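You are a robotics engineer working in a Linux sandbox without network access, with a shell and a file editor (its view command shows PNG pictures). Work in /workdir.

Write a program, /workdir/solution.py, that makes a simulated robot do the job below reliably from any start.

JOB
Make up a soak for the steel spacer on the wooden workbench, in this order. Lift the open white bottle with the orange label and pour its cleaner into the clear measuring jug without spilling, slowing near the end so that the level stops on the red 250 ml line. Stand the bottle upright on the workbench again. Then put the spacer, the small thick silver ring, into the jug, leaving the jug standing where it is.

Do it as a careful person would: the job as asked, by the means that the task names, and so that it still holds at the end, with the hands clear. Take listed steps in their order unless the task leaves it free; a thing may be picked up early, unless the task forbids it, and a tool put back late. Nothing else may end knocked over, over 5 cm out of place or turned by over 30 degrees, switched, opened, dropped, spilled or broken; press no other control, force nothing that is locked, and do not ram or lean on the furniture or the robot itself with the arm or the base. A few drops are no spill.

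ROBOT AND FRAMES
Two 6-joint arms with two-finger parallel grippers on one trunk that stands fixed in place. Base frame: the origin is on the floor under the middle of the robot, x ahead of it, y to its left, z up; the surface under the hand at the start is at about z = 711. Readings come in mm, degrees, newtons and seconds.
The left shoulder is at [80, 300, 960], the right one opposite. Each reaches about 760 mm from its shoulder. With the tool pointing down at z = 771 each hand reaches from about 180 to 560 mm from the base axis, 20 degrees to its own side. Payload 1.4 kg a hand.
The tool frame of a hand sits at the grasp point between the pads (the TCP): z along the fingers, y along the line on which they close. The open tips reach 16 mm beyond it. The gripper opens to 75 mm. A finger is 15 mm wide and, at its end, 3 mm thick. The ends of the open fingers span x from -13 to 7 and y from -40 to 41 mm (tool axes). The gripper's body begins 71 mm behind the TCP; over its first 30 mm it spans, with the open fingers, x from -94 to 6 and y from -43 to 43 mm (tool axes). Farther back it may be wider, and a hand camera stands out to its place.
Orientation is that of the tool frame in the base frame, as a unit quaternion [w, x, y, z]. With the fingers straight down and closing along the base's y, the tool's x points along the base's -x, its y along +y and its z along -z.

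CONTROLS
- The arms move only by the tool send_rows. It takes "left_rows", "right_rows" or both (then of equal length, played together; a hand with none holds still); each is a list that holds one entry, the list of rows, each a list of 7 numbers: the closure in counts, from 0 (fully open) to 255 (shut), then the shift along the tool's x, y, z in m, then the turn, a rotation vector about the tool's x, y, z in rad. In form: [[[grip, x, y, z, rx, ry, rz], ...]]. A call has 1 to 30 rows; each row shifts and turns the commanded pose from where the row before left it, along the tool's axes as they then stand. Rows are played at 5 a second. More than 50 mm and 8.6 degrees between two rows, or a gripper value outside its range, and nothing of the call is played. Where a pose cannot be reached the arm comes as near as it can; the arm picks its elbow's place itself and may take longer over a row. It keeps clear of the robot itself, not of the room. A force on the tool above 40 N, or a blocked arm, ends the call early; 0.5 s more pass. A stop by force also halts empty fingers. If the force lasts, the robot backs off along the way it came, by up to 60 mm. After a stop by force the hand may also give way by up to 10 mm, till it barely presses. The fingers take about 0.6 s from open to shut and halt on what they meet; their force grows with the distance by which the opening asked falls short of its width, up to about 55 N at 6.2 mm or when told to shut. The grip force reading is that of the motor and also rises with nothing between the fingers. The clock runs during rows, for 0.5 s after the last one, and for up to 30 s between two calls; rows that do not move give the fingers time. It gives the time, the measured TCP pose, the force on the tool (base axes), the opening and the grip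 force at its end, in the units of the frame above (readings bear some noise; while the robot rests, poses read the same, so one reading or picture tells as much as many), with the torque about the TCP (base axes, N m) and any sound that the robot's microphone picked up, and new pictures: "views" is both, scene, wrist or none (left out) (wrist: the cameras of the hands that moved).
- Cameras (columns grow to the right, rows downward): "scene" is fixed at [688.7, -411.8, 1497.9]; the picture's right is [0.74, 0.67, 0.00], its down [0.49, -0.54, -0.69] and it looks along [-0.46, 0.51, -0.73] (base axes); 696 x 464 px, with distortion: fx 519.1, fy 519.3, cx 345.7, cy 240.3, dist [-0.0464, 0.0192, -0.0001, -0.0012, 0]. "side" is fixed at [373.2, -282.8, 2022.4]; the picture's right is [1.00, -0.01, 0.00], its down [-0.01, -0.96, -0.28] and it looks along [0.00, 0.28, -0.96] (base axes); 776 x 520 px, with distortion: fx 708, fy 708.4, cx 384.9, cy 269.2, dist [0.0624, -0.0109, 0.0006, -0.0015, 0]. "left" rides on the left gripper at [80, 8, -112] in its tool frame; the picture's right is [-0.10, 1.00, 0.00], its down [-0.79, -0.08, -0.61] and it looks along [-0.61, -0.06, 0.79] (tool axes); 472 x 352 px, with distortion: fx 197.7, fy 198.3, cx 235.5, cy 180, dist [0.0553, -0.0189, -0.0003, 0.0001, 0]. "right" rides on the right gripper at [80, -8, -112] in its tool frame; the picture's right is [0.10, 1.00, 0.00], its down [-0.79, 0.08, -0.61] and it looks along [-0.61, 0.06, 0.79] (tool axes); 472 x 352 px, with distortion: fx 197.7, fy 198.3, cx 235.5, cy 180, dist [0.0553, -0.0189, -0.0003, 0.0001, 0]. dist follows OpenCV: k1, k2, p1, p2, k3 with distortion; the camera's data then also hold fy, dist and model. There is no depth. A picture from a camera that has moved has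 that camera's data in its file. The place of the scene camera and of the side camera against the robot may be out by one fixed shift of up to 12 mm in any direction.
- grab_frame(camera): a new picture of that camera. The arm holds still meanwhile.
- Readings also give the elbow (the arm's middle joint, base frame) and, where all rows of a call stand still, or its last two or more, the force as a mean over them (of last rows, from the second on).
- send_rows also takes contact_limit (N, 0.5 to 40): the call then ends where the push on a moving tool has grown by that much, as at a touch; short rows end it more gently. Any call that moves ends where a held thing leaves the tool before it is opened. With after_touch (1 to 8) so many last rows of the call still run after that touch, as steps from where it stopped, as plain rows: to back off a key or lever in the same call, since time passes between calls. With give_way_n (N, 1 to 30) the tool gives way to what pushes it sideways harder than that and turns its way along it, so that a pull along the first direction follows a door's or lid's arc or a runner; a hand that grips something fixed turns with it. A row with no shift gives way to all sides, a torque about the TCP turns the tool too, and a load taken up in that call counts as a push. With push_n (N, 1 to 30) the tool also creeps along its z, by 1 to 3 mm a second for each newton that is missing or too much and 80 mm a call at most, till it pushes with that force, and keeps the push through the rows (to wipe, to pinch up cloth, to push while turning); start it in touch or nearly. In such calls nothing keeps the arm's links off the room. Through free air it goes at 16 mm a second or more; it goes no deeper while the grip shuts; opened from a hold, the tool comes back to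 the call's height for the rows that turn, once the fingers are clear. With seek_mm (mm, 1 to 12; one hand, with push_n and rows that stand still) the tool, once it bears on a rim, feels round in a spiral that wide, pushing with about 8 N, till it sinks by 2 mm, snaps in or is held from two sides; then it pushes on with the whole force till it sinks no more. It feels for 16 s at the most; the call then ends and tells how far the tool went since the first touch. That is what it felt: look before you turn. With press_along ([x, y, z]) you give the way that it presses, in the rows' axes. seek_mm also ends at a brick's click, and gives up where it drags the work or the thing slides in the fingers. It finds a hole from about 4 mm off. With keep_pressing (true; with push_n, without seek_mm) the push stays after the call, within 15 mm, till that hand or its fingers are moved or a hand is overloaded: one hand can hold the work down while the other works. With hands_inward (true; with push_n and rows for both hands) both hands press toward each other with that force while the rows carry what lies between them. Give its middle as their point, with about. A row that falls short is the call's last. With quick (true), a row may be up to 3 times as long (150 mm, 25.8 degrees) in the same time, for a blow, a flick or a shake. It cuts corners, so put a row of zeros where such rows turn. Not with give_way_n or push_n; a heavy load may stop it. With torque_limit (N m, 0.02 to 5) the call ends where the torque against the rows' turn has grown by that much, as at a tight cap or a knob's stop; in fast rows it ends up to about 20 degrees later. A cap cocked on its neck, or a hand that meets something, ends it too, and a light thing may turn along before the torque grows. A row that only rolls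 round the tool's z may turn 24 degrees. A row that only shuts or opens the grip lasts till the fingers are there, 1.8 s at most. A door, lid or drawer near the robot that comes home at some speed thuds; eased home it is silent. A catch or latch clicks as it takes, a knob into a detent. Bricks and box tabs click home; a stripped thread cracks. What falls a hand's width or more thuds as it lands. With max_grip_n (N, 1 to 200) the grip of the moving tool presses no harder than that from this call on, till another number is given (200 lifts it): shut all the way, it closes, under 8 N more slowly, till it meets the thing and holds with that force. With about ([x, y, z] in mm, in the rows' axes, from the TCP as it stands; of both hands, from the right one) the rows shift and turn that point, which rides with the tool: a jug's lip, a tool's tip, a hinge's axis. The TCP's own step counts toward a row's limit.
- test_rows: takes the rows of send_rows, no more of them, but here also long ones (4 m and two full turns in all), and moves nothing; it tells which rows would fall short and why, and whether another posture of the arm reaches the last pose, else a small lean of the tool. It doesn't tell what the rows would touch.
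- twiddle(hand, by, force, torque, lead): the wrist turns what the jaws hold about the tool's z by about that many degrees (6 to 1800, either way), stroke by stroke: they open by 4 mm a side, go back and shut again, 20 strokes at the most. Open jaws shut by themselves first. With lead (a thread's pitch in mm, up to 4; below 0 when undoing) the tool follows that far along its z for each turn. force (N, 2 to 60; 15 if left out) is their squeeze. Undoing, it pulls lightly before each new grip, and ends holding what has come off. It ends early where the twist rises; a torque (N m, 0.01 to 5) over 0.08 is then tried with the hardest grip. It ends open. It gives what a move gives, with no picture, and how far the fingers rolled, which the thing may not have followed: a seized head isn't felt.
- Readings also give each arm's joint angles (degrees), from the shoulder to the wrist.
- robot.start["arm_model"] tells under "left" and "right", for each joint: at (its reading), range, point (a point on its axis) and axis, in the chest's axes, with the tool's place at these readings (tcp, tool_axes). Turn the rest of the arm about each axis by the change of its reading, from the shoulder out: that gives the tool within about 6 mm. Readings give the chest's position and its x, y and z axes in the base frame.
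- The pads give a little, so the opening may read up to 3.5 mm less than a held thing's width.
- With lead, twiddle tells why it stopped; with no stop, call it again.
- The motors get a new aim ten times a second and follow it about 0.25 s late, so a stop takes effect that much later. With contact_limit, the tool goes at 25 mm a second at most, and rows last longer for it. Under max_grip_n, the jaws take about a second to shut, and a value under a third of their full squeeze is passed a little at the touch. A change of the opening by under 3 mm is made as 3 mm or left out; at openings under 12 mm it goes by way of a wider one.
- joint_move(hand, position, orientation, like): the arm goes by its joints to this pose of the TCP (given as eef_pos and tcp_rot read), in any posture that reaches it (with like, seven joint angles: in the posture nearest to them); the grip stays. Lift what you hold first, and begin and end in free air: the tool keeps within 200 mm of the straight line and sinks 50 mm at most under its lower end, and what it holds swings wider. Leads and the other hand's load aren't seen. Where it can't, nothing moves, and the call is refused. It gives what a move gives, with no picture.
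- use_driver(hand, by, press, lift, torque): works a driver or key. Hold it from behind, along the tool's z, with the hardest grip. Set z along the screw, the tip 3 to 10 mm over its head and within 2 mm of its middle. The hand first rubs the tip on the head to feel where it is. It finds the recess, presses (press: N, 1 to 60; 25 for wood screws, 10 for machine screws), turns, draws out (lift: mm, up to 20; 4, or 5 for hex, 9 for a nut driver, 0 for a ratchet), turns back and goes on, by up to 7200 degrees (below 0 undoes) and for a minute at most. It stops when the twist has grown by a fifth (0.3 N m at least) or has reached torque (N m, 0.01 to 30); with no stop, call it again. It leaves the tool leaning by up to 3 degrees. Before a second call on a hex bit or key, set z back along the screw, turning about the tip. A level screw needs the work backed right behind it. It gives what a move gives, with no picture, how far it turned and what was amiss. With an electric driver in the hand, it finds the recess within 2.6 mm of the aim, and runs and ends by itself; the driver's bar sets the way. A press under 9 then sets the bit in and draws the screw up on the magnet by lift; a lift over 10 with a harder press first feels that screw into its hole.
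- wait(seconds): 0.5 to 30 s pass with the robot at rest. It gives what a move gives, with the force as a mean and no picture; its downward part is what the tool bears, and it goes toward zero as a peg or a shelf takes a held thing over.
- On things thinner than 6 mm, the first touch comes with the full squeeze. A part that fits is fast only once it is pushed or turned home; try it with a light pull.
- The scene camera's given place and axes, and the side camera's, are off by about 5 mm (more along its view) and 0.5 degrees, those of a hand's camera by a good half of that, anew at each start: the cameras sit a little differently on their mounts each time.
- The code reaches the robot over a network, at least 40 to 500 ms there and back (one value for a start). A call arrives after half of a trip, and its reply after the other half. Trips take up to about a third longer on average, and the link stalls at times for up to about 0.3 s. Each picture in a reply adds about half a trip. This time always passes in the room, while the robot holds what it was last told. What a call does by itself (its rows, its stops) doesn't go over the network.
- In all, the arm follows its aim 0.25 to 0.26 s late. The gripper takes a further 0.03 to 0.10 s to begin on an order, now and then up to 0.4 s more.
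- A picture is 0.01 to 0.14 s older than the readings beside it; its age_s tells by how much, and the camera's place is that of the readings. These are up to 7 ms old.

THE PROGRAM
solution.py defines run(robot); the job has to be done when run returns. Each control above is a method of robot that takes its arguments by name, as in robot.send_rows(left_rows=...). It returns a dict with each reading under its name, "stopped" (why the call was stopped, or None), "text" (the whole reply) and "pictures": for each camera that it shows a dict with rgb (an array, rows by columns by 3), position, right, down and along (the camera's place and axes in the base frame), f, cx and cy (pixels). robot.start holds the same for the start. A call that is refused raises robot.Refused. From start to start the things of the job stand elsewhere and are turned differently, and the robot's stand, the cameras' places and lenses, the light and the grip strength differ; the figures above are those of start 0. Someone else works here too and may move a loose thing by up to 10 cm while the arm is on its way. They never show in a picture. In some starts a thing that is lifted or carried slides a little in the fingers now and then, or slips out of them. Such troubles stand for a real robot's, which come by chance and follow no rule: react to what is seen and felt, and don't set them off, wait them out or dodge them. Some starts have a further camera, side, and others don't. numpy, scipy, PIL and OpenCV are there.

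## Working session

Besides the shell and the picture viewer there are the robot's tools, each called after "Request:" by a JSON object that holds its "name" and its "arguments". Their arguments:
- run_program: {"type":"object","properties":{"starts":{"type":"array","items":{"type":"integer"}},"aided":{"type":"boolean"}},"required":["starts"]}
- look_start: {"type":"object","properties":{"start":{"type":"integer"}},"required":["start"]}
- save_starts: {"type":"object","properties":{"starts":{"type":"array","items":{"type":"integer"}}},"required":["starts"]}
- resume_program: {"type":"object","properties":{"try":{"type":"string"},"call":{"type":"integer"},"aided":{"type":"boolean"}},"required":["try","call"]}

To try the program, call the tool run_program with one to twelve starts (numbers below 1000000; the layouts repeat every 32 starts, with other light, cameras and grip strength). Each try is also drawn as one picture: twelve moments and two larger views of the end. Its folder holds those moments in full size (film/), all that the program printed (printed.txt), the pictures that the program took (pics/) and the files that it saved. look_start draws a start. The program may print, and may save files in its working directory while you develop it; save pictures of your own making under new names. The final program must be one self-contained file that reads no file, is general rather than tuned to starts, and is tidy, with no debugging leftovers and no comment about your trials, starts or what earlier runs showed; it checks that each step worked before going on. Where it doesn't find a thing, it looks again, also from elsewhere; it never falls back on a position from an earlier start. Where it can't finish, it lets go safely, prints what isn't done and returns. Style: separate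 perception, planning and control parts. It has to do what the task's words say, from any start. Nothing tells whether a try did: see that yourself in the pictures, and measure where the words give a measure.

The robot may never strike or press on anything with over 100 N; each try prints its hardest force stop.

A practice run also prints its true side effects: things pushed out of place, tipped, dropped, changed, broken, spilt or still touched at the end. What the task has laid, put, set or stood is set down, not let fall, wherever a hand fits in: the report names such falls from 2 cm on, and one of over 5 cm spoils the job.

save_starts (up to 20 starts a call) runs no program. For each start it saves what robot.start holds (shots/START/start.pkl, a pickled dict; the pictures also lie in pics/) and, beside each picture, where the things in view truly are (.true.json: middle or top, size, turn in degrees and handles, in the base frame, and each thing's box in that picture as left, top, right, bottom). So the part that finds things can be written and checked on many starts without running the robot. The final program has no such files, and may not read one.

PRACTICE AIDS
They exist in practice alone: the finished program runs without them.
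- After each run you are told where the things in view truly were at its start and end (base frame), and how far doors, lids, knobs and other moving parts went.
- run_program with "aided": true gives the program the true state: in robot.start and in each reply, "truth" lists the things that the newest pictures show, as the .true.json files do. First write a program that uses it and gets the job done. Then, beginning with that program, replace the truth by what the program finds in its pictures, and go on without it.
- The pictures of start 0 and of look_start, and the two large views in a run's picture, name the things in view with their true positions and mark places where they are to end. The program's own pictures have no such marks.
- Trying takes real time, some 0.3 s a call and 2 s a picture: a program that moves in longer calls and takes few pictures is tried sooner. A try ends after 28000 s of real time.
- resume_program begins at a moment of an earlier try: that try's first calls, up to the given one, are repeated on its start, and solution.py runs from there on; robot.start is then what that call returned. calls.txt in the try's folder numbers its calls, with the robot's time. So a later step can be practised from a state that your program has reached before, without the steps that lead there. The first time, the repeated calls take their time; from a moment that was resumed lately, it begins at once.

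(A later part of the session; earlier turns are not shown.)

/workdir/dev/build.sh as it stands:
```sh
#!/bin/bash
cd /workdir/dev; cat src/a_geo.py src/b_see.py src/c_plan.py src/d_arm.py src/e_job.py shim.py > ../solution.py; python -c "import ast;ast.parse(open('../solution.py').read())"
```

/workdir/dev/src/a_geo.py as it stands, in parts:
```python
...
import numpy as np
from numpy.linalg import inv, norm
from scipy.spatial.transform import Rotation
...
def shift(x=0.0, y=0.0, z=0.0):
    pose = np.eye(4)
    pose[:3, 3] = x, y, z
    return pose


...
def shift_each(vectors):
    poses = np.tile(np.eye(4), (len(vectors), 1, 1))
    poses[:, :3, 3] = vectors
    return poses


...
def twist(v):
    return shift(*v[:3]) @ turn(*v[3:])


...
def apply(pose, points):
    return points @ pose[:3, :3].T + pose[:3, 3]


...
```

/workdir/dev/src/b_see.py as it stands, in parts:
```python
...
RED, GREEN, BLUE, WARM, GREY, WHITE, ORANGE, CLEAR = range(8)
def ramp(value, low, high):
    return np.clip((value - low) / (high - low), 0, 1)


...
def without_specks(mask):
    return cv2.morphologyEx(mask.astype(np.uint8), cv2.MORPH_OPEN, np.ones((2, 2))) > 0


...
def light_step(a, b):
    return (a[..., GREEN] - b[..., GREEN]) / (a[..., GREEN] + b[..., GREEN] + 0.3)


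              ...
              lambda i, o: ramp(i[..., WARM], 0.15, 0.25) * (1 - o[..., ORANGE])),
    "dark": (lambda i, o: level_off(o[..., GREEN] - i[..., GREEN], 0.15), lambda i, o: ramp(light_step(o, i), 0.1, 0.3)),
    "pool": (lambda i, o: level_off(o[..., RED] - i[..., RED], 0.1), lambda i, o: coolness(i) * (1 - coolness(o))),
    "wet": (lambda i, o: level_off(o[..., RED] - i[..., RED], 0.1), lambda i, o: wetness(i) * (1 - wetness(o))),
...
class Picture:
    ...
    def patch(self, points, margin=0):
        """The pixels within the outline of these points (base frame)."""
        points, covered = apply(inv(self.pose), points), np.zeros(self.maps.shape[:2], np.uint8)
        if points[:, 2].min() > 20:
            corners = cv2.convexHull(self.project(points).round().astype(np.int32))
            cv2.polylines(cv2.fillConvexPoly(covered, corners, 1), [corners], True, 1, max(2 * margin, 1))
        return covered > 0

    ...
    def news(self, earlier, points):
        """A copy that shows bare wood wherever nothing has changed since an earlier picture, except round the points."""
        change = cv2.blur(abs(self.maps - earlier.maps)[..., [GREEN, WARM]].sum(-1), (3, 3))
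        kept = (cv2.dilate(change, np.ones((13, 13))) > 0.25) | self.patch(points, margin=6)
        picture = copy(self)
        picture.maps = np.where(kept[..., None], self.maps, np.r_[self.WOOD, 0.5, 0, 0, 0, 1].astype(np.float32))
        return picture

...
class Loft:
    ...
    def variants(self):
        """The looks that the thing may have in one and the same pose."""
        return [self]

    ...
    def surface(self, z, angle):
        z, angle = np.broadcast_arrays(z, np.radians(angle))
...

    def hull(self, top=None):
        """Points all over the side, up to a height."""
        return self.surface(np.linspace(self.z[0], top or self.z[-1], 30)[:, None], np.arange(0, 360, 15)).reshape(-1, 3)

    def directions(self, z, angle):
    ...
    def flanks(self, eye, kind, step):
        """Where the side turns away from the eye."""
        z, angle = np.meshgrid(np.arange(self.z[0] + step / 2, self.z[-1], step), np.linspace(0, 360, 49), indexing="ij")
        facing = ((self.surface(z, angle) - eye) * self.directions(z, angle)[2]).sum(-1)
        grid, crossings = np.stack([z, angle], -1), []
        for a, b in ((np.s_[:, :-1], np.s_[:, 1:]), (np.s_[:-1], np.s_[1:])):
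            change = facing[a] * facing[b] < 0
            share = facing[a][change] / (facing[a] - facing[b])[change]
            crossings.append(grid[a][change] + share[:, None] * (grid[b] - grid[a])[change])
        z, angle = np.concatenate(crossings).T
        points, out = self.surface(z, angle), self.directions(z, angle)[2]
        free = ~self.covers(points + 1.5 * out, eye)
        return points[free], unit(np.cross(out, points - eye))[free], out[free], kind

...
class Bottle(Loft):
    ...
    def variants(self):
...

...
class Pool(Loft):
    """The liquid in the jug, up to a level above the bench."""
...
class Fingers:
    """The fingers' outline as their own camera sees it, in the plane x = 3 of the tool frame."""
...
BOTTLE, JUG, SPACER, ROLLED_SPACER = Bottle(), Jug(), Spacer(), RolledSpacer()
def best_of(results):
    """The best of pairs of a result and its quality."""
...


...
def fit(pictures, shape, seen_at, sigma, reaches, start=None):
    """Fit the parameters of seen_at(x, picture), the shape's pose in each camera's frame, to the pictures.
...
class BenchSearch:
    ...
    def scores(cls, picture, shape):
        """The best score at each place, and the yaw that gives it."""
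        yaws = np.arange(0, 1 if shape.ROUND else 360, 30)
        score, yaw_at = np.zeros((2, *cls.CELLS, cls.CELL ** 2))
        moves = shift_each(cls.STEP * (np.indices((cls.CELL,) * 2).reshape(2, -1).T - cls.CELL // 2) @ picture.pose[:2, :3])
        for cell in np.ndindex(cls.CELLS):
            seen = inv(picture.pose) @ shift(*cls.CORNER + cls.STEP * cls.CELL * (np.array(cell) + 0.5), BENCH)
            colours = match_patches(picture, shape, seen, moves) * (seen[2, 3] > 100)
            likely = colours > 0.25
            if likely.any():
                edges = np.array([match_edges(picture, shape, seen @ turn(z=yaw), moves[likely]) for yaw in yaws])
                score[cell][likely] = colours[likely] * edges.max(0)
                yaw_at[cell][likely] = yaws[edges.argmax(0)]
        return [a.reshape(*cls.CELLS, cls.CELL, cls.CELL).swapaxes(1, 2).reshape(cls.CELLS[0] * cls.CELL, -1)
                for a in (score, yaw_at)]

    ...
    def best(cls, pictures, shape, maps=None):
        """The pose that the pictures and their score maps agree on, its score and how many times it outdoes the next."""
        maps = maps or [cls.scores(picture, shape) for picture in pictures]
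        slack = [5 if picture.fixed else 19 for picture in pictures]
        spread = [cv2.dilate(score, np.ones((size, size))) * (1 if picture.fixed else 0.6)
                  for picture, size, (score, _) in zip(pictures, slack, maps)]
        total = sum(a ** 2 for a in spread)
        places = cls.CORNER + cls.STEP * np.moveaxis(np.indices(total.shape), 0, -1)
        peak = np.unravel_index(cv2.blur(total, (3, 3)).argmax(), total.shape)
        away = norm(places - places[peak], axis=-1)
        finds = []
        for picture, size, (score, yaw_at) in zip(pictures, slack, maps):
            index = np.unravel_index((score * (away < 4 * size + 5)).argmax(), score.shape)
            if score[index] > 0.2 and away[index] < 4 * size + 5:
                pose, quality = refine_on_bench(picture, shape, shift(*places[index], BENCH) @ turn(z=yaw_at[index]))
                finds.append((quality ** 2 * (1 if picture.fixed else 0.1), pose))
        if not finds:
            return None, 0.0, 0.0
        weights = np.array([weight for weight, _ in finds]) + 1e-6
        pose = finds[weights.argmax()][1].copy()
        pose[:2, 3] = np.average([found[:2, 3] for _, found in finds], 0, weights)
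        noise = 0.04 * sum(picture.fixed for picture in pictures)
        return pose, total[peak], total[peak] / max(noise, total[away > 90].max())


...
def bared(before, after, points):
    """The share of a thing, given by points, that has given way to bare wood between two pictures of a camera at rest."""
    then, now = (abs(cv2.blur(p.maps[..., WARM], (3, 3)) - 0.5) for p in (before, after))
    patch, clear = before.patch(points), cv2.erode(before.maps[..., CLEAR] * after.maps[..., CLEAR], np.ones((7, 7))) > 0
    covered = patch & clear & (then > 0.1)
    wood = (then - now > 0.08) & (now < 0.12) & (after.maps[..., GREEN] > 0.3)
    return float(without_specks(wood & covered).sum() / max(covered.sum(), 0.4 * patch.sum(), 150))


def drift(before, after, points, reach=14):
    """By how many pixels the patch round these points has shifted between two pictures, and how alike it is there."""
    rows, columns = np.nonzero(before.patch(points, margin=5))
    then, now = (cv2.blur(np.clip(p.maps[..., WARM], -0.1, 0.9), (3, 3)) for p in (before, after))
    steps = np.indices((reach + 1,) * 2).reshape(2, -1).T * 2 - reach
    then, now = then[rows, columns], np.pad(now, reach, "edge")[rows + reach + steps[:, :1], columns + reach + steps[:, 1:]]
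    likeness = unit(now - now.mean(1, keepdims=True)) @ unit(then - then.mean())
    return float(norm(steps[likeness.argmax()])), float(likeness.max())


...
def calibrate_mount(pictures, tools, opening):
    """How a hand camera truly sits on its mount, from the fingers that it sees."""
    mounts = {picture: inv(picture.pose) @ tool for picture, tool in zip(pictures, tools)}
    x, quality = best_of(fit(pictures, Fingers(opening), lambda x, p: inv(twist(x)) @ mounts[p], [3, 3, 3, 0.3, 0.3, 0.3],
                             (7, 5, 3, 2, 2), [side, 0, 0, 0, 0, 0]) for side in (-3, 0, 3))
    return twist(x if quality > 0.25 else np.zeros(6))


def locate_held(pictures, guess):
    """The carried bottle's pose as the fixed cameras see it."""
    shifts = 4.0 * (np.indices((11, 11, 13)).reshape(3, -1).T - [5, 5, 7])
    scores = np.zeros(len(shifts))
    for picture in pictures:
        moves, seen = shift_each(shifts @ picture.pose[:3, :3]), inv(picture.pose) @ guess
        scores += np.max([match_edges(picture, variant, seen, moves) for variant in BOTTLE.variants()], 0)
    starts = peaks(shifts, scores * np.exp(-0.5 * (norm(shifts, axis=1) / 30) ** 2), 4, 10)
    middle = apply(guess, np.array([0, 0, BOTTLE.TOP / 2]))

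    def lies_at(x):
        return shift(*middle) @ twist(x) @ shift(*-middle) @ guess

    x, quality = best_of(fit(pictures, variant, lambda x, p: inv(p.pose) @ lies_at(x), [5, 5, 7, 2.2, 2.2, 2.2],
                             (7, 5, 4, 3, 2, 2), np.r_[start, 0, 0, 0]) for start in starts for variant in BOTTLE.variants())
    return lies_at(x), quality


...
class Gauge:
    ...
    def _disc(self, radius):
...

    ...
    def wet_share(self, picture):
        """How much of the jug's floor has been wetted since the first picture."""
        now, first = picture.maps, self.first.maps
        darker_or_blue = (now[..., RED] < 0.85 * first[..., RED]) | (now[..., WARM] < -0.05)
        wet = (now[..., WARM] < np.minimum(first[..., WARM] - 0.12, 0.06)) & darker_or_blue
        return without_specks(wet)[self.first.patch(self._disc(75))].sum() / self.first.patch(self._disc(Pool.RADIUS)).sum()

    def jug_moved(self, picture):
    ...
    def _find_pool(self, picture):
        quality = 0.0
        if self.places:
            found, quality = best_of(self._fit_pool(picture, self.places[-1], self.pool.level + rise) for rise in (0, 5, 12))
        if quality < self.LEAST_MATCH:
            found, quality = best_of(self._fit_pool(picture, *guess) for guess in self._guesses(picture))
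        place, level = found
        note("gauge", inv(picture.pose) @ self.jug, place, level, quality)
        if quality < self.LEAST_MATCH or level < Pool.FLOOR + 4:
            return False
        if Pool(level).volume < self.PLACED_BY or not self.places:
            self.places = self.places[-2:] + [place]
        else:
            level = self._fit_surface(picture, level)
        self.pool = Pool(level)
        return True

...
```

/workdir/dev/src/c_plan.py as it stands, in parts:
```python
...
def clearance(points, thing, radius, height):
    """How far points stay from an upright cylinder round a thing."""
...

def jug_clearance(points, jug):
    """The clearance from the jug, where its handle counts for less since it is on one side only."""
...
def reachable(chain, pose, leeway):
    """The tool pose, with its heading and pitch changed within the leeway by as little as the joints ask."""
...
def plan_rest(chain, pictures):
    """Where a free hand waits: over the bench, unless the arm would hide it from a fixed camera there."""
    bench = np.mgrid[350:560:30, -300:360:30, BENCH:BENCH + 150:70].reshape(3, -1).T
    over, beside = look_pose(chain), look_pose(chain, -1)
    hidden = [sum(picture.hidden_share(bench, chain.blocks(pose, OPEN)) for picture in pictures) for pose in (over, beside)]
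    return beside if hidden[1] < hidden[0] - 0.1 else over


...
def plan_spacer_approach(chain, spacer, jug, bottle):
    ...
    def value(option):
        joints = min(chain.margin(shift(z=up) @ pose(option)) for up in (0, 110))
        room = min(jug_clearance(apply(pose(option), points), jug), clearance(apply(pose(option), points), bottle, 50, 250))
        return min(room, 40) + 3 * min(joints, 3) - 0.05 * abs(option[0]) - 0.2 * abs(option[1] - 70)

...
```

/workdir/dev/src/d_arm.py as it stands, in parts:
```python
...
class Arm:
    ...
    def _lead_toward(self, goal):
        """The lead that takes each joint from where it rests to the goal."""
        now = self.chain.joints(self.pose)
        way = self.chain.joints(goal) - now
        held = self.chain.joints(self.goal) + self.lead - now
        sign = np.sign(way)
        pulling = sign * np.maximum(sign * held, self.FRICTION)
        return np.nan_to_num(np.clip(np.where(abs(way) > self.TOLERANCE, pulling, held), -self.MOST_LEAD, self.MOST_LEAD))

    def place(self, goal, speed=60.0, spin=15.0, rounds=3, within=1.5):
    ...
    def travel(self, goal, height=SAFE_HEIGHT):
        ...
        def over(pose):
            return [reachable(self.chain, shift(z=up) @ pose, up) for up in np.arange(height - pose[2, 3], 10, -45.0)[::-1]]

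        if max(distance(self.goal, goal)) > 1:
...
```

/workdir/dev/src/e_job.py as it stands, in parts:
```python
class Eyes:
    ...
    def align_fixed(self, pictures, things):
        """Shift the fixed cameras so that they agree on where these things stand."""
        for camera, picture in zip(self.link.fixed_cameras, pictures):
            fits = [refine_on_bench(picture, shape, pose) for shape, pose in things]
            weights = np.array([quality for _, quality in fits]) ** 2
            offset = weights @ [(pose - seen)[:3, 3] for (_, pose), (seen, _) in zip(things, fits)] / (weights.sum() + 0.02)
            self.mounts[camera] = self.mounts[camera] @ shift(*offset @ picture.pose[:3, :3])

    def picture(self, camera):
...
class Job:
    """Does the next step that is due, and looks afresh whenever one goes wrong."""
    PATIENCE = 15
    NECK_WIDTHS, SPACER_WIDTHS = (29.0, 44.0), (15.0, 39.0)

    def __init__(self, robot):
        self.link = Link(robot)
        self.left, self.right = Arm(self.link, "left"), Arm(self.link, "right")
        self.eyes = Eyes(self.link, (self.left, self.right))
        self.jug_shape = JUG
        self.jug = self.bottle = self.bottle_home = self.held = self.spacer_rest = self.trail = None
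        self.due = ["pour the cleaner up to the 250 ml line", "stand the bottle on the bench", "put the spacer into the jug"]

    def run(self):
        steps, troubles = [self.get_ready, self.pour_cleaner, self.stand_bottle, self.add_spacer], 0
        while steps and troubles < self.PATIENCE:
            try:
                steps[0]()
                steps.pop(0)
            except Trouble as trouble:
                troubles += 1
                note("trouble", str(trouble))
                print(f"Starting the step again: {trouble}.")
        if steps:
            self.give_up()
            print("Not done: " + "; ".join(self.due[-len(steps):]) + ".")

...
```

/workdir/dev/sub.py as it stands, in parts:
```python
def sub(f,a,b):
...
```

```bash
cd /workdir/dev; cp -r src src_before_tidy; python - <<'E'
from sub import sub
sub('b_see.py','''o[..., GREEN] - i[..., GREEN], 0.15), lambda i, o: ramp(light_step(o, i), 0.1, 0.3)),''','''o[..., GREEN] - i[..., GREEN], 0.15),
             lambda i, o: ramp(light_step(o, i), 0.1, 0.3)),''')
sub('b_see.py','''A copy that shows bare wood wherever nothing has changed since an earlier picture, except round the points.''','''A copy that shows bare wood where nothing has changed since an earlier picture, except round the points.''')
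sub('b_see.py','''        return self.surface(np.linspace(self.z[0], top or self.z[-1], 30)[:, None], np.arange(0, 360, 15)).reshape(-1, 3)
''','''        heights = np.linspace(self.z[0], top or self.z[-1], 30)
        return self.surface(heights[:, None], np.arange(0, 360, 15)).reshape(-1, 3)
''')
sub('b_see.py','''        z, angle = np.meshgrid(np.arange(self.z[0] + step / 2, self.z[-1], step), np.linspace(0, 360, 49), indexing="ij")
''','''        heights = np.arange(self.z[0] + step / 2, self.z[-1], step)
        z, angle = np.meshgrid(heights, np.linspace(0, 360, 49), indexing="ij")
''')
sub('b_see.py','''        moves = shift_each(cls.STEP * (np.indices((cls.CELL,) * 2).reshape(2, -1).T - cls.CELL // 2) @ picture.pose[:2, :3])
''','''        offsets = cls.STEP * (np.indices((cls.CELL,) * 2).reshape(2, -1).T - cls.CELL // 2)
        moves = shift_each(offsets @ picture.pose[:2, :3])
''')
sub('b_see.py','''The pose that the pictures and their score maps agree on, its score and how many times it outdoes the next.''','''The pose that the pictures' score maps agree on, its score and how many times it outdoes the next.''')
sub('b_see.py','''The share of a thing, given by points, that has given way to bare wood between two pictures of a camera at rest.''','''The share of a thing, given by points, that has become bare wood between two pictures of a camera at rest.''')
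sub('b_see.py','''    patch, clear = before.patch(points), cv2.erode(''','''    patch = before.patch(points)
    clear = cv2.erode(''')
sub('b_see.py','''    then, now = then[rows, columns], np.pad(now, reach, "edge")[''','''    then = then[rows, columns]
    now = np.pad(now, reach, "edge")[''')
sub('b_see.py','''    x, quality = best_of(fit(pictures, Fingers(opening), lambda x, p: inv(twist(x)) @ mounts[p], [3, 3, 3, 0.3, 0.3, 0.3],
                             (7, 5, 3, 2, 2), [side, 0, 0, 0, 0, 0]) for side in (-3, 0, 3))
''','''    x, quality = best_of(fit(pictures, Fingers(opening), lambda x, p: inv(twist(x)) @ mounts[p],
                             [3, 3, 3, 0.3, 0.3, 0.3], (7, 5, 3, 2, 2), [side, 0, 0, 0, 0, 0]) for side in (-3, 0, 3))
''')
sub('b_see.py','''np.r_[start, 0, 0, 0]) for start in starts for variant in BOTTLE.variants())''','''np.r_[start, 0, 0, 0])
                         for start in starts for variant in BOTTLE.variants())''')
sub('b_see.py','''        return without_specks(wet)[self.first.patch(self._disc(75))].sum() / self.first.patch(self._disc(Pool.RADIUS)).sum()
''','''        floor, about_floor = (self.first.patch(self._disc(radius)) for radius in (Pool.RADIUS, 75))
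        return without_specks(wet)[about_floor].sum() / floor.sum()
''')
sub('b_see.py','''self.pool.level + rise) for rise in (0, 5, 12))''','''self.pool.level + rise)
                                     for rise in (0, 5, 12))''')
sub('c_plan.py','''for picture in pictures) for pose in (over, beside)]''','''for picture in pictures)
              for pose in (over, beside)]''')
sub('c_plan.py','''        room = min(jug_clearance(apply(pose(option), points), jug), clearance(apply(pose(option), points), bottle, 50, 250))
''','''        hand = apply(pose(option), points)
        room = min(jug_clearance(hand, jug), clearance(hand, bottle, 50, 250))
''')
sub('d_arm.py','''        return np.nan_to_num(np.clip(np.where(abs(way) > self.TOLERANCE, pulling, held), -self.MOST_LEAD, self.MOST_LEAD))
''','''        lead = np.where(abs(way) > self.TOLERANCE, pulling, held)
        return np.nan_to_num(np.clip(lead, -self.MOST_LEAD, self.MOST_LEAD))
''')
sub('d_arm.py','''            return [reachable(self.chain, shift(z=up) @ pose, up) for up in np.arange(height - pose[2, 3], 10, -45.0)[::-1]]
''','''            rises = np.arange(height - pose[2, 3], 10, -45.0)[::-1]
            return [reachable(self.chain, shift(z=up) @ pose, up) for up in rises]
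''')
sub('e_job.py','''            offset = weights @ [(pose - seen)[:3, 3] for (_, pose), (seen, _) in zip(things, fits)] / (weights.sum() + 0.02)
''','''            misses = [(pose - seen)[:3, 3] for (_, pose), (seen, _) in zip(things, fits)]
            offset = weights @ misses / (weights.sum() + 0.02)
''')
sub('e_job.py','''        self.due = ["pour the cleaner up to the 250 ml line", "stand the bottle on the bench", "put the spacer into the jug"]
''','')
sub('e_job.py','''    PATIENCE = 15
''','''    PARTS = ["pour the cleaner up to the 250 ml line", "stand the bottle on the bench", "put the spacer into the jug"]
    PATIENCE = 15
''')
sub('e_job.py','self.due[-len(steps):]','self.PARTS[-len(steps):]')
sub('e_job.py','''            except Trouble as trouble:
                troubles += 1
''','''            except (Trouble, LinAlgError) as trouble:
                troubles += 1
''')
sub('a_geo.py','from numpy.linalg import inv, norm','from numpy.linalg import LinAlgError, inv, norm')
E
python final.py; sed -n 1,18p ../solution.py; export OMP_NUM_THREADS=1; timeout 400 python dry.py 0 6 2>&1 | tail -8; cp ../solution.py final_v1.py; md5sum ../solution.py
```

```text
local unused patches {'eye'}
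local unused patches {'eye'}
local unused patches {'eye'}
local unused edges {'eye', 'detail'}
local unused seen_at {'picture'}
1752 lines; longest [(120, 1697), (120, 1097), (120, 1037), (120, 859), (120, 594), (120, 492), (120, 348), (120, 65), (119, 524), (118, 1535), (118, 832), (118, 798), (118, 785), (118, 765), (118, 307), (118, 262), (118, 104), (117, 771), (117, 715), (117, 530), (116, 1404), (116, 1366), (116, 1107), (116, 1081), (116, 775)]
"""Pour 250 ml of cleaner into the jug, stand the bottle up again and put the spacer into the jug.

Lengths are in mm, angles in degrees and poses are 4 x 4 matrices in the robot's base frame.
The file has four parts: geometry, perception, planning and control.
"""
from collections import Counter, defaultdict
from copy import copy

import cv2
import numpy as np
from numpy.linalg import LinAlgError, inv, norm
from scipy.spatial.transform import Rotation


class Trouble(Exception):
    """A step could not be done."""


    for st in(J.get_ready,J.pour_cleaner,J.stand_bottle,J.add_spacer): W.phase=st.__name__;st()
                                                                                           ~~^^
  File "core", line 1663, in pour_cleaner
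  File "/workdir/dev/dry.py", line 68, in g
    old,W.phase=W.phase,n;r=f(*a);W.phase=old;return r
                            ~^^^^
  File "core", line 1651, in watch_jug
AttributeError: 'FakeEyes' object has no attribute 'search_again'
adebcdfb655ceb9da388bc5ff6ebf8e8  ../solution.py
```

```bash
cd /workdir/dev; sed -i 's/^class FakeEyes\(.*\):$/class FakeEyes\1:\n    def search_again(s,shape): pass/' dry.py; export OMP_NUM_THREADS=1; timeout 300 python dry.py 0 6 2>&1 | tail -8 | cut -c1-220; cmp ../solution.py final_v1.py && echo same
```

```text
same
```

Request:
{"name": "run_program", "arguments": {"starts": [200,201,202,203,204,205,206,207,208,209]}}

```text
start 200: the program ran to its end; ended at 294 s after 253 calls; force stops 0; side effects: none; picture: runs/034_start200/film.png
truly, at the start (base frame, mm): bath cleaner bottle middle [461.0, -157.0, 835.0], turned 138.0 degrees; measuring jug middle [526.0, 91.0, 783.0], turned 70.0 degrees; wooden workbench top [710.0, -87.0, 711.0], turned -90.0 degrees; thick steel spacer middle [426.0, 237.0, 720.0], turned 23.0 degrees; lid middle [550.0, -380.0, 723.0], turned -90.0 degrees; red bar bush middle [660.0, -260.0, 733.0], turned -90.0 degrees; red bar bush middle [670.0, -350.0, 733.0], turned -90.0 degrees; red test probe middle [650.0, 503.0, 722.0], turned 90.0 degrees; two-core probe lead middle [718.0, 343.0, 714.0]; long end link nut middle [650.0, 45.0, 759.0], turned -90.0 degrees; vice jaw middle [360.0, -670.0, 781.0], slid to 0.0 (shut 0.0, open 80.0); short end link nut middle [715.0, -110.0, 759.0], turned 90.0 degrees; long end link middle [650.0, -56.0, 742.0], turned -90.0 degrees; vice screw bar middle [285.0, -670.0, 757.0], turned to 0.0 degrees (shut 0.0, open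 200.0); grease tub lid middle [780.0, -430.0, 760.0], turned -90.0 degrees; grease tub middle [780.0, -430.0, 736.0], turned -90.0 degrees
truly, at the end (base frame, mm): bath cleaner bottle middle [476.0, -158.0, 835.0], turned 61.0 degrees; measuring jug middle [526.0, 91.0, 783.0], turned 70.0 degrees; wooden workbench top [710.0, -87.0, 711.0], turned -90.0 degrees; thick steel spacer middle [518.0, 78.0, 724.0], turned 47.0 degrees; vice jaw middle [360.0, -670.0, 781.0], slid to 0.0 (shut 0.0, open 80.0); vice screw bar middle [285.0, -670.0, 757.0], turned to 0.0 degrees (shut 0.0, open 200.0); lid middle [550.0, -380.0, 723.0], turned -90.0 degrees
truly, parts that move: vice jaw slides from 0 (shut) to 80 (open) mm: 0 at the start, 0 to 0 on the way, 0 at the end; vice screw bar turns from 0 (shut) to 200 (open) degrees: 0 at the start, 0 to 0 on the way, 0 at the end; parts bath run key slides from 0 (shut) to 2 (open) mm: -0 at the start, -0 to -0 on the way, -0 at the end; parts scale tare button slides from 0 (shut) to 2 (open) mm: -0 at the start, -0 to -0 on the way, -0 at the end; test supply power key slides from 0 (shut) to 2 (open) mm: -0 at the start, -0 to -0 on the way, -0 at the end
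Starting the step again: the jug seems to have been moved.
The jug holds 253 ml.

start 201: the program ran to its end; ended at 224 s after 236 calls; force stops 0; side effects: none; picture: runs/034_start201/film.png
truly, at the start (base frame, mm): bath cleaner bottle middle [337.0, -278.0, 835.0], turned -116.0 degrees; measuring jug middle [460.0, 33.0, 783.0], turned -21.0 degrees; wooden workbench top [660.0, -137.0, 711.0], turned -90.0 degrees; thick steel spacer middle [403.0, 172.0, 720.0], turned 21.0 degrees; lid middle [500.0, -430.0, 723.0], turned -90.0 degrees; red bar bush middle [610.0, -310.0, 733.0], turned -90.0 degrees; red bar bush middle [620.0, -400.0, 733.0], turned -90.0 degrees; red test probe middle [600.0, 453.0, 722.0], turned 90.0 degrees; two-core probe lead middle [668.0, 293.0, 714.0]; short end link nut middle [665.0, -160.0, 759.0], turned 90.0 degrees; long end link middle [600.0, -106.0, 742.0], turned -90.0 degrees; short end link middle [665.0, -84.0, 742.0], turned 90.0 degrees; long end link nut middle [600.0, -5.0, 759.0], turned -90.0 degrees; test supply power key middle [755.0, 374.0, 738.0], slid to -0.0 (shut 0.0, open 2.0); grease tub lid middle [730.0, -480.0, 760.0], turned -90.0 degrees; grease tub middle [730.0, -480.0, 736.0], turned -90.0 degrees
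truly, at the end (base frame, mm): bath cleaner bottle middle [342.0, -280.0, 835.0], turned -126.0 degrees; measuring jug middle [460.0, 33.0, 783.0], turned -21.0 degrees; wooden workbench top [660.0, -137.0, 711.0], turned -90.0 degrees; thick steel spacer middle [439.0, 43.0, 724.0], turned 60.0 degrees; lid middle [500.0, -430.0, 723.0], turned -90.0 degrees; vice jaw middle [310.0, -720.0, 781.0], slid to 0.0 (shut 0.0, open 80.0); vice screw bar middle [235.0, -720.0, 757.0], turned to 0.0 degrees (shut 0.0, open 200.0); red bar bush middle [620.0, -400.0, 733.0], turned -90.0 degrees; red test probe middle [600.0, 453.0, 722.0], turned 90.0 degrees; red bar bush middle [610.0, -310.0, 733.0], turned -90.0 degrees
truly, parts that move: test supply power key slides from 0 (shut) to 2 (open) mm: -0 at the start, -0 to -0 on the way, -0 at the end; vice jaw slides from 0 (shut) to 80 (open) mm: 0 at the start, 0 to 0 on the way, 0 at the end; vice screw bar turns from 0 (shut) to 200 (open) degrees: 0 at the start, 0 to 0 on the way, 0 at the end; parts scale tare button slides from 0 (shut) to 2 (open) mm: -0 at the start, -0 to -0 on the way, -0 at the end; parts bath run key slides from 0 (shut) to 2 (open) mm: -0 at the start, -0 to -0 on the way, -0 at the end
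The jug holds 249 ml.

start 202: the program ran to its end; ended at 290 s after 240 calls; force stops 0; side effects: none; picture: runs/034_start202/film.png
truly, at the start (base frame, mm): bath cleaner bottle middle [493.0, -81.0, 835.0], turned -21.0 degrees; measuring jug middle [518.0, 79.0, 783.0], turned 18.0 degrees; wooden workbench top [710.0, -37.0, 711.0], turned -90.0 degrees; thick steel spacer middle [451.0, 305.0, 720.0], turned -4.0 degrees; lid middle [550.0, -330.0, 723.0], turned -90.0 degrees; red bar bush middle [670.0, -300.0, 733.0], turned -90.0 degrees; red bar bush middle [660.0, -210.0, 733.0], turned -90.0 degrees; long end link nut middle [650.0, 95.0, 759.0], turned -90.0 degrees; two-core probe lead middle [718.0, 393.0, 714.0]; red test probe middle [650.0, 553.0, 722.0], turned 90.0 degrees; steel parts dish middle [640.0, -570.0, 732.0], turned -90.0 degrees; grease tub lid middle [780.0, -380.0, 760.0], turned -90.0 degrees; long end link middle [650.0, -6.0, 742.0], turned -90.0 degrees; short end link nut middle [715.0, -60.0, 759.0], turned 90.0 degrees; grease tub middle [780.0, -380.0, 736.0], turned -90.0 degrees
truly, at the end (base frame, mm): bath cleaner bottle middle [504.0, -79.0, 835.0], turned 59.0 degrees; measuring jug middle [518.0, 79.0, 783.0], turned 18.0 degrees; wooden workbench top [710.0, -37.0, 711.0], turned -90.0 degrees; thick steel spacer middle [505.0, 80.0, 724.0], turned -31.0 degrees; vice jaw middle [360.0, -620.0, 781.0], slid to 0.0 (shut 0.0, open 80.0); lid middle [550.0, -330.0, 723.0], turned -90.0 degrees
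truly, parts that move: vice jaw slides from 0 (shut) to 80 (open) mm: 0 at the start, 0 to 0 on the way, 0 at the end; parts bath run key slides from 0 (shut) to 2 (open) mm: -0 at the start, -0 to -0 on the way, -0 at the end; parts scale tare button slides from 0 (shut) to 2 (open) mm: -0 at the start, -0 to -0 on the way, -0 at the end; test supply power key slides from 0 (shut) to 2 (open) mm: -0 at the start, -0 to -0 on the way, -0 at the end; vice screw bar turns from 0 (shut) to 200 (open) degrees: 0 at the start, 0 to 0 on the way, 0 at the end
The jug holds 250 ml.

start 203: the program ran to its end; ended at 984 s after 390 calls; force stops 0; side effects: cleaner tipped; spilled 179 ml or g; cleaner was dropped, not set down; something was spilt; picture: runs/034_start203/film.png
truly, at the start (base frame, mm): bath cleaner bottle middle [380.0, -233.0, 835.0], turned 38.0 degrees; measuring jug middle [411.0, -41.0, 783.0], turned 106.0 degrees; wooden workbench top [660.0, -87.0, 711.0], turned -90.0 degrees; thick steel spacer middle [390.0, 139.0, 720.0], turned -16.0 degrees; lid middle [500.0, -380.0, 723.0], turned -90.0 degrees; red bar bush middle [610.0, -260.0, 733.0], turned -90.0 degrees; red bar bush middle [620.0, -350.0, 733.0], turned -90.0 degrees; short end link nut middle [665.0, -110.0, 759.0], turned 90.0 degrees; grease tub lid middle [730.0, -430.0, 760.0], turned -90.0 degrees; grease tub middle [730.0, -430.0, 736.0], turned -90.0 degrees; long end link middle [600.0, -56.0, 742.0], turned -90.0 degrees; two-core probe lead middle [668.0, 343.0, 714.0]; red test probe middle [600.0, 503.0, 722.0], turned 90.0 degrees; short end link middle [665.0, -34.0, 742.0], turned 90.0 degrees; parts bath run key middle [789.0, -178.0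, 741.0], slid to -0.0 (shut 0.0, open 2.0); long end link nut middle [600.0, 45.0, 759.0], turned -90.0 degrees
truly, at the end (base frame, mm): bath cleaner bottle middle [298.0, -149.0, 742.0], turned 39.0 degrees; measuring jug middle [411.0, -41.0, 783.0], turned 106.0 degrees; wooden workbench top [660.0, -87.0, 711.0], turned -90.0 degrees; thick steel spacer middle [390.0, 139.0, 720.0], turned -16.0 degrees; vice jaw middle [310.0, -670.0, 781.0], slid to 0.0 (shut 0.0, open 80.0); lid middle [500.0, -380.0, 723.0], turned -90.0 degrees; vice screw bar middle [235.0, -670.0, 757.0], turned to 0.0 degrees (shut 0.0, open 200.0); red bar bush middle [620.0, -350.0, 733.0], turned -90.0 degrees; red test probe middle [600.0, 503.0, 722.0], turned 90.0 degrees; red bar bush middle [610.0, -260.0, 733.0], turned -90.0 degrees
truly, parts that move: parts bath run key slides from 0 (shut) to 2 (open) mm: -0 at the start, -0 to -0 on the way, -0 at the end; vice jaw slides from 0 (shut) to 80 (open) mm: 0 at the start, 0 to 0 on the way, 0 at the end; vice screw bar turns from 0 (shut) to 200 (open) degrees: 0 at the start, 0 to 0 on the way, 0 at the end; test supply power key slides from 0 (shut) to 2 (open) mm: -0 at the start, -0 to -0 on the way, -0 at the end; parts scale tare button slides from 0 (shut) to 2 (open) mm: -0 at the start, -0 to -0 on the way, -0 at the end
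Starting the step again: the bottle does not seem to sit in the hand as it was taken.
Starting the step again: the bottle is nowhere to be seen.
Starting the step again: the bottle is nowhere to be seen.
Starting the step again: the bottle is nowhere to be seen.
Starting the step again: the bottle is nowhere to be seen.
Starting the step again: the bottle is nowhere to be seen.
Starting the step again: the bottle is nowhere to be seen.
Starting the step again: the bottle is nowhere to be seen.
Starting the step again: the bottle is nowhere to be seen.
Starting the step again: the bottle is nowhere to be seen.
Starting the step again: the bottle is nowhere to be seen.
Starting the step again: the bottle is nowhere to be seen.
Starting the step again: the bottle is nowhere to be seen.
Starting the step again: the bottle is nowhere to be seen.
Starting the step again: the bottle is nowhere to be seen.
Not done: pour the cleaner up to the 250 ml line; stand the bottle on the bench; put the spacer into the jug.

start 204: the program ran to its end; ended at 281 s after 212 calls; force stops 0; side effects: none; picture: runs/034_start204/film.png
truly, at the start (base frame, mm): bath cleaner bottle middle [379.0, -146.0, 835.0], turned -81.0 degrees; measuring jug middle [449.0, 21.0, 783.0], turned 13.0 degrees; wooden workbench top [710.0, -87.0, 711.0], turned -90.0 degrees; thick steel spacer middle [403.0, 176.0, 720.0], turned 96.0 degrees; lid middle [550.0, -380.0, 723.0], turned -90.0 degrees; red bar bush middle [660.0, -260.0, 733.0], turned -90.0 degrees; red bar bush middle [670.0, -350.0, 733.0], turned -90.0 degrees; red test probe middle [650.0, 503.0, 722.0], turned 90.0 degrees; two-core probe lead middle [718.0, 343.0, 714.0]; long end link nut middle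 [650.0, 45.0, 759.0], turned -90.0 degrees; vice jaw middle [360.0, -670.0, 781.0], slid to 0.0 (shut 0.0, open 80.0); short end link nut middle [715.0, -110.0, 759.0], turned 90.0 degrees; long end link middle [650.0, -56.0, 742.0], turned -90.0 degrees; vice screw bar middle [285.0, -670.0, 757.0], turned to 0.0 degrees (shut 0.0, open 200.0); grease tub lid middle [780.0, -430.0, 760.0], turned -90.0 degrees; grease tub middle [780.0, -430.0, 736.0], turned -90.0 degrees
truly, at the end (base frame, mm): bath cleaner bottle middle [387.0, -145.0, 835.0], turned -109.0 degrees; measuring jug middle [449.0, 21.0, 783.0], turned 13.0 degrees; wooden workbench top [710.0, -87.0, 711.0], turned -90.0 degrees; thick steel spacer middle [422.0, 26.0, 724.0], turned 138.0 degrees; vice jaw middle [360.0, -670.0, 781.0], slid to 0.0 (shut 0.0, open 80.0); vice screw bar middle [285.0, -670.0, 757.0], turned to 0.0 degrees (shut 0.0, open 200.0); lid middle [550.0, -380.0, 723.0], turned -90.0 degrees
truly, parts that move: vice jaw slides from 0 (shut) to 80 (open) mm: 0 at the start, 0 to 0 on the way, 0 at the end; vice screw bar turns from 0 (shut) to 200 (open) degrees: 0 at the start, 0 to 0 on the way, 0 at the end; parts scale tare button slides from 0 (shut) to 2 (open) mm: -0 at the start, -0 to -0 on the way, -0 at the end; parts bath run key slides from 0 (shut) to 2 (open) mm: -0 at the start, -0 to -0 on the way, -0 at the end
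The jug holds 249 ml.

start 205: the program ran to its end; ended at 269 s after 227 calls; force stops 0; side effects: none; picture: runs/034_start205/film.png
truly, at the start (base frame, mm): bath cleaner bottle middle [372.0, -192.0, 835.0], turned 102.0 degrees; measuring jug middle [380.0, 57.0, 783.0], turned 163.0 degrees; wooden workbench top [660.0, -37.0, 711.0], turned -90.0 degrees; thick steel spacer middle [337.0, 187.0, 720.0], turned -179.0 degrees; lid middle [500.0, -330.0, 723.0], turned -90.0 degrees; red bar bush middle [620.0, -300.0, 733.0], turned -90.0 degrees; red bar bush middle [610.0, -210.0, 733.0], turned -90.0 degrees; long end link nut middle [600.0, 95.0, 759.0], turned -90.0 degrees; two-core probe lead middle [668.0, 393.0, 714.0]; vice jaw middle [310.0, -620.0, 781.0], slid to 0.0 (shut 0.0, open 80.0); red test probe middle [600.0, 553.0, 722.0], turned 90.0 degrees; grease tub lid middle [730.0, -380.0, 760.0], turned -90.0 degrees; steel parts dish middle [590.0, -570.0, 732.0], turned -90.0 degrees; grease tub middle [730.0, -380.0, 736.0], turned -90.0 degrees; vice screw bar middle [235.0, -620.0, 757.0], turned to 0.0 degrees (shut 0.0, open 200.0); short end link nut middle [665.0, -60.0, 759.0], turned 90.0 degrees
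truly, at the end (base frame, mm): bath cleaner bottle middle [378.0, -193.0, 835.0], turned 62.0 degrees; measuring jug middle [380.0, 57.0, 783.0], turned 163.0 degrees; wooden workbench top [660.0, -37.0, 711.0], turned -90.0 degrees; thick steel spacer middle [385.0, 58.0, 724.0], turned -152.0 degrees; vice jaw middle [310.0, -620.0, 781.0], slid to 0.0 (shut 0.0, open 80.0); vice screw bar middle [235.0, -620.0, 757.0], turned to 0.0 degrees (shut 0.0, open 200.0); lid middle [500.0, -330.0, 723.0], turned -90.0 degrees; red bar bush middle [620.0, -300.0, 733.0], turned -90.0 degrees; steel parts dish middle [590.0, -570.0, 732.0], turned -90.0 degrees; red test probe middle [600.0, 553.0, 722.0], turned 90.0 degrees
truly, parts that move: vice jaw slides from 0 (shut) to 80 (open) mm: 0 at the start, 0 to 0 on the way, 0 at the end; vice screw bar turns from 0 (shut) to 200 (open) degrees: 0 at the start, 0 to 0 on the way, 0 at the end; parts scale tare button slides from 0 (shut) to 2 (open) mm: -0 at the start, -0 to -0 on the way, -0 at the end; parts bath run key slides from 0 (shut) to 2 (open) mm: -0 at the start, -0 to -0 on the way, -0 at the end
The jug holds 246 ml.

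start 206: the program ran to its end; ended at 305 s after 283 calls; force stops 0; side effects: none; picture: runs/034_start206/film.png
truly, at the start (base frame, mm): bath cleaner bottle middle [383.0, -254.0, 835.0], turned 161.0 degrees; measuring jug middle [437.0, -89.0, 783.0], turned 76.0 degrees; wooden workbench top [660.0, -137.0, 711.0], turned -90.0 degrees; thick steel spacer middle [359.0, 84.0, 720.0], turned 134.0 degrees; red bar bush middle [610.0, -310.0, 733.0], turned -90.0 degrees; lid middle [500.0, -430.0, 723.0], turned -90.0 degrees; red bar bush middle [620.0, -400.0, 733.0], turned -90.0 degrees; short end link nut middle [665.0, -160.0, 759.0], turned 90.0 degrees; long end link middle [600.0, -106.0, 742.0], turned -90.0 degrees; red test probe middle [600.0, 453.0, 722.0], turned 90.0 degrees; short end link middle [665.0, -84.0, 742.0], turned 90.0 degrees; grease tub lid middle [730.0, -480.0, 760.0], turned -90.0 degrees; two-core probe lead middle [668.0, 293.0, 714.0]; grease tub middle [730.0, -480.0, 736.0], turned -90.0 degrees; parts bath run key middle [789.0, -228.0, 741.0], slid to -0.0 (shut 0.0, open 2.0); long end link nut middle [600.0, -5.0, 759.0], turned -90.0 degrees
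truly, at the end (base frame, mm): bath cleaner bottle middle [397.0, -256.0, 835.0], turned -135.0 degrees; measuring jug middle [437.0, -89.0, 783.0], turned 76.0 degrees; wooden workbench top [660.0, -137.0, 711.0], turned -90.0 degrees; thick steel spacer middle [433.0, -105.0, 724.0], turned 126.0 degrees; lid middle [500.0, -430.0, 723.0], turned -90.0 degrees; vice jaw middle [310.0, -720.0, 781.0], slid to 0.0 (shut 0.0, open 80.0); vice screw bar middle [235.0, -720.0, 757.0], turned to 0.0 degrees (shut 0.0, open 200.0); red test probe middle [600.0, 453.0, 722.0], turned 90.0 degrees; red bar bush middle [620.0, -400.0, 733.0], turned -90.0 degrees; red bar bush middle [610.0, -310.0, 733.0], turned -90.0 degrees
truly, parts that move: parts bath run key slides from 0 (shut) to 2 (open) mm: -0 at the start, -0 to -0 on the way, -0 at the end; vice jaw slides from 0 (shut) to 80 (open) mm: 0 at the start, 0 to 0 on the way, 0 at the end; test supply power key slides from 0 (shut) to 2 (open) mm: -0 at the start, -0 to -0 on the way, -0 at the end; vice screw bar turns from 0 (shut) to 200 (open) degrees: 0 at the start, 0 to 0 on the way, 0 at the end; parts scale tare button slides from 0 (shut) to 2 (open) mm: -0 at the start, -0 to -0 on the way, -0 at the end
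The jug holds 245 ml.
Starting the step again: a move ended early (stopped in row 1 (left hand): the held thing left the tool; the commanded pose is now the measured one).
Starting the step again: a move ended early (stopped in row 5 (left hand): the held thing left the tool; the commanded pose is now the measured one).

start 207: the program ran to its end; ended at 221 s after 235 calls; force stops 0; side effects: none; picture: runs/034_start207/film.png
truly, at the start (base frame, mm): bath cleaner bottle middle [389.0, -263.0, 835.0], turned 115.0 degrees; measuring jug middle [456.0, -6.0, 783.0], turned 63.0 degrees; wooden workbench top [710.0, -87.0, 711.0], turned -90.0 degrees; thick steel spacer middle [482.0, 245.0, 720.0], turned -75.0 degrees; lid middle [550.0, -380.0, 723.0], turned -90.0 degrees; red bar bush middle [660.0, -260.0, 733.0], turned -90.0 degrees; red bar bush middle [670.0, -350.0, 733.0], turned -90.0 degrees; short end link nut middle [715.0, -110.0, 759.0], turned 90.0 degrees; grease tub lid middle [780.0, -430.0, 760.0], turned -90.0 degrees; long end link middle [650.0, -56.0, 742.0], turned -90.0 degrees; grease tub middle [780.0, -430.0, 736.0], turned -90.0 degrees; red test probe middle [650.0, 503.0, 722.0], turned 90.0 degrees; two-core probe lead middle [718.0, 343.0, 714.0]; short end link middle [715.0, -34.0, 742.0], turned 90.0 degrees; steel parts dish middle [640.0, -620.0, 732.0], turned -90.0 degrees; long end link nut middle [650.0, 45.0, 759.0], turned -90.0 degrees
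truly, at the end (base frame, mm): bath cleaner bottle middle [399.0, -264.0, 835.0], turned 51.0 degrees; measuring jug middle [456.0, -6.0, 783.0], turned 63.0 degrees; wooden workbench top [710.0, -87.0, 711.0], turned -90.0 degrees; thick steel spacer middle [457.0, -25.0, 724.0], turned -104.0 degrees; vice jaw middle [360.0, -670.0, 781.0], slid to 0.0 (shut 0.0, open 80.0); vice screw bar middle [285.0, -670.0, 757.0], turned to 0.0 degrees (shut 0.0, open 200.0); lid middle [550.0, -380.0, 723.0], turned -90.0 degrees
truly, parts that move: vice jaw slides from 0 (shut) to 80 (open) mm: 0 at the start, 0 to 0 on the way, 0 at the end; vice screw bar turns from 0 (shut) to 200 (open) degrees: 0 at the start, 0 to 0 on the way, 0 at the end; parts scale tare button slides from 0 (shut) to 2 (open) mm: -0 at the start, -0 to -0 on the way, -0 at the end; parts bath run key slides from 0 (shut) to 2 (open) mm: -0 at the start, -0 to -0 on the way, -0 at the end; test supply power key slides from 0 (shut) to 2 (open) mm: -0 at the start, -0 to -0 on the way, -0 at the end
The jug holds 247 ml.

start 208: the program ran to its end; ended at 256 s after 241 calls; force stops 0; side effects: none; picture: runs/034_start208/film.png
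truly, at the start (base frame, mm): bath cleaner bottle middle [371.0, -299.0, 835.0], turned 98.0 degrees; measuring jug middle [445.0, -47.0, 783.0], turned -120.0 degrees; wooden workbench top [660.0, -87.0, 711.0], turned -90.0 degrees; thick steel spacer middle [466.0, 312.0, 720.0], turned 76.0 degrees; lid middle [500.0, -380.0, 723.0], turned -90.0 degrees; red bar bush middle [610.0, -260.0, 733.0], turned -90.0 degrees; red bar bush middle [620.0, -350.0, 733.0], turned -90.0 degrees; short end link nut middle [665.0, -110.0, 759.0], turned 90.0 degrees; grease tub lid middle [730.0, -430.0, 760.0], turned -90.0 degrees; grease tub middle [730.0, -430.0, 736.0], turned -90.0 degrees; long end link middle [600.0, -56.0, 742.0], turned -90.0 degrees; two-core probe lead middle [668.0, 343.0, 714.0]; red test probe middle [600.0, 503.0, 722.0], turned 90.0 degrees; short end link middle [665.0, -34.0, 742.0], turned 90.0 degrees; parts bath run key middle [789.0, -178.0, 741.0], slid to -0.0 (shut 0.0, open 2.0); long end link nut middle [600.0, 45.0, 759.0], turned -90.0 degrees
truly, at the end (base frame, mm): bath cleaner bottle middle [374.0, -300.0, 835.0], turned 46.0 degrees; measuring jug middle [445.0, -47.0, 783.0], turned -120.0 degrees; wooden workbench top [660.0, -87.0, 711.0], turned -90.0 degrees; thick steel spacer middle [455.0, -33.0, 724.0], turned 34.0 degrees; vice jaw middle [310.0, -670.0, 781.0], slid to 0.0 (shut 0.0, open 80.0); lid middle [500.0, -380.0, 723.0], turned -90.0 degrees; vice screw bar middle [235.0, -670.0, 757.0], turned to 0.0 degrees (shut 0.0, open 200.0); red bar bush middle [620.0, -350.0, 733.0], turned -90.0 degrees; red test probe middle [600.0, 503.0, 722.0], turned 90.0 degrees; red bar bush middle [610.0,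 -260.0, 733.0], turned -90.0 degrees
truly, parts that move: parts bath run key slides from 0 (shut) to 2 (open) mm: -0 at the start, -0 to -0 on the way, -0 at the end; vice jaw slides from 0 (shut) to 80 (open) mm: 0 at the start, 0 to 0 on the way, 0 at the end; vice screw bar turns from 0 (shut) to 200 (open) degrees: 0 at the start, 0 to 0 on the way, 0 at the end; test supply power key slides from 0 (shut) to 2 (open) mm: -0 at the start, -0 to -0 on the way, -0 at the end; parts scale tare button slides from 0 (shut) to 2 (open) mm: -0 at the start, -0 to -0 on the way, -0 at the end
The jug holds 244 ml.

start 209: the program ran to its end; ended at 204 s after 217 calls; force stops 0; side effects: none; picture: runs/034_start209/film.png
truly, at the start (base frame, mm): bath cleaner bottle middle [333.0, -195.0, 835.0], turned -109.0 degrees; measuring jug middle [458.0, 8.0, 783.0], turned 67.0 degrees; wooden workbench top [660.0, -87.0, 711.0], turned -90.0 degrees; thick steel spacer middle [363.0, 190.0, 720.0], turned 70.0 degrees; lid middle [500.0, -380.0, 723.0], turned -90.0 degrees; red bar bush middle [610.0, -260.0, 733.0], turned -90.0 degrees; red bar bush middle [620.0, -350.0, 733.0], turned -90.0 degrees; two-core probe lead middle [668.0, 343.0, 714.0]; red test probe middle [600.0, 503.0, 722.0], turned 90.0 degrees; short end link nut middle [665.0, -110.0, 759.0], turned 90.0 degrees; long end link nut middle [600.0, 45.0, 759.0], turned -90.0 degrees; long end link middle [600.0, -56.0, 742.0], turned -90.0 degrees; grease tub lid middle [730.0, -430.0, 760.0], turned -90.0 degrees; grease tub middle [730.0, -430.0, 736.0], turned -90.0 degrees; vice jaw middle [310.0, -670.0, 781.0], slid to 0.0 (shut 0.0, open 80.0); short end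 link middle [665.0, -34.0, 742.0], turned 90.0 degrees
truly, at the end (base frame, mm): bath cleaner bottle middle [341.0, -193.0, 835.0], turned -111.0 degrees; measuring jug middle [458.0, 8.0, 783.0], turned 67.0 degrees; wooden workbench top [660.0, -87.0, 711.0], turned -90.0 degrees; thick steel spacer middle [448.0, 0.0, 724.0], turned 33.0 degrees; vice jaw middle [310.0, -670.0, 781.0], slid to 0.0 (shut 0.0, open 80.0); lid middle [500.0, -380.0, 723.0], turned -90.0 degrees; vice screw bar middle [235.0, -670.0, 757.0], turned to 0.0 degrees (shut 0.0, open 200.0); red bar bush middle [620.0, -350.0, 733.0], turned -90.0 degrees; red test probe middle [600.0, 503.0, 722.0], turned 90.0 degrees; red bar bush middle [610.0, -260.0, 733.0], turned -90.0 degrees
truly, parts that move: vice jaw slides from 0 (shut) to 80 (open) mm: 0 at the start, 0 to 0 on the way, 0 at the end; vice screw bar turns from 0 (shut) to 200 (open) degrees: 0 at the start, 0 to 0 on the way, 0 at the end; test supply power key slides from 0 (shut) to 2 (open) mm: -0 at the start, -0 to -0 on the way, -0 at the end; parts scale tare button slides from 0 (shut) to 2 (open) mm: -0 at the start, -0 to -0 on the way, -0 at the end; parts bath run key slides from 0 (shut) to 2 (open) mm: -0 at the start, -0 to -0 on the way, -0 at the end
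The jug holds 246 ml.
```

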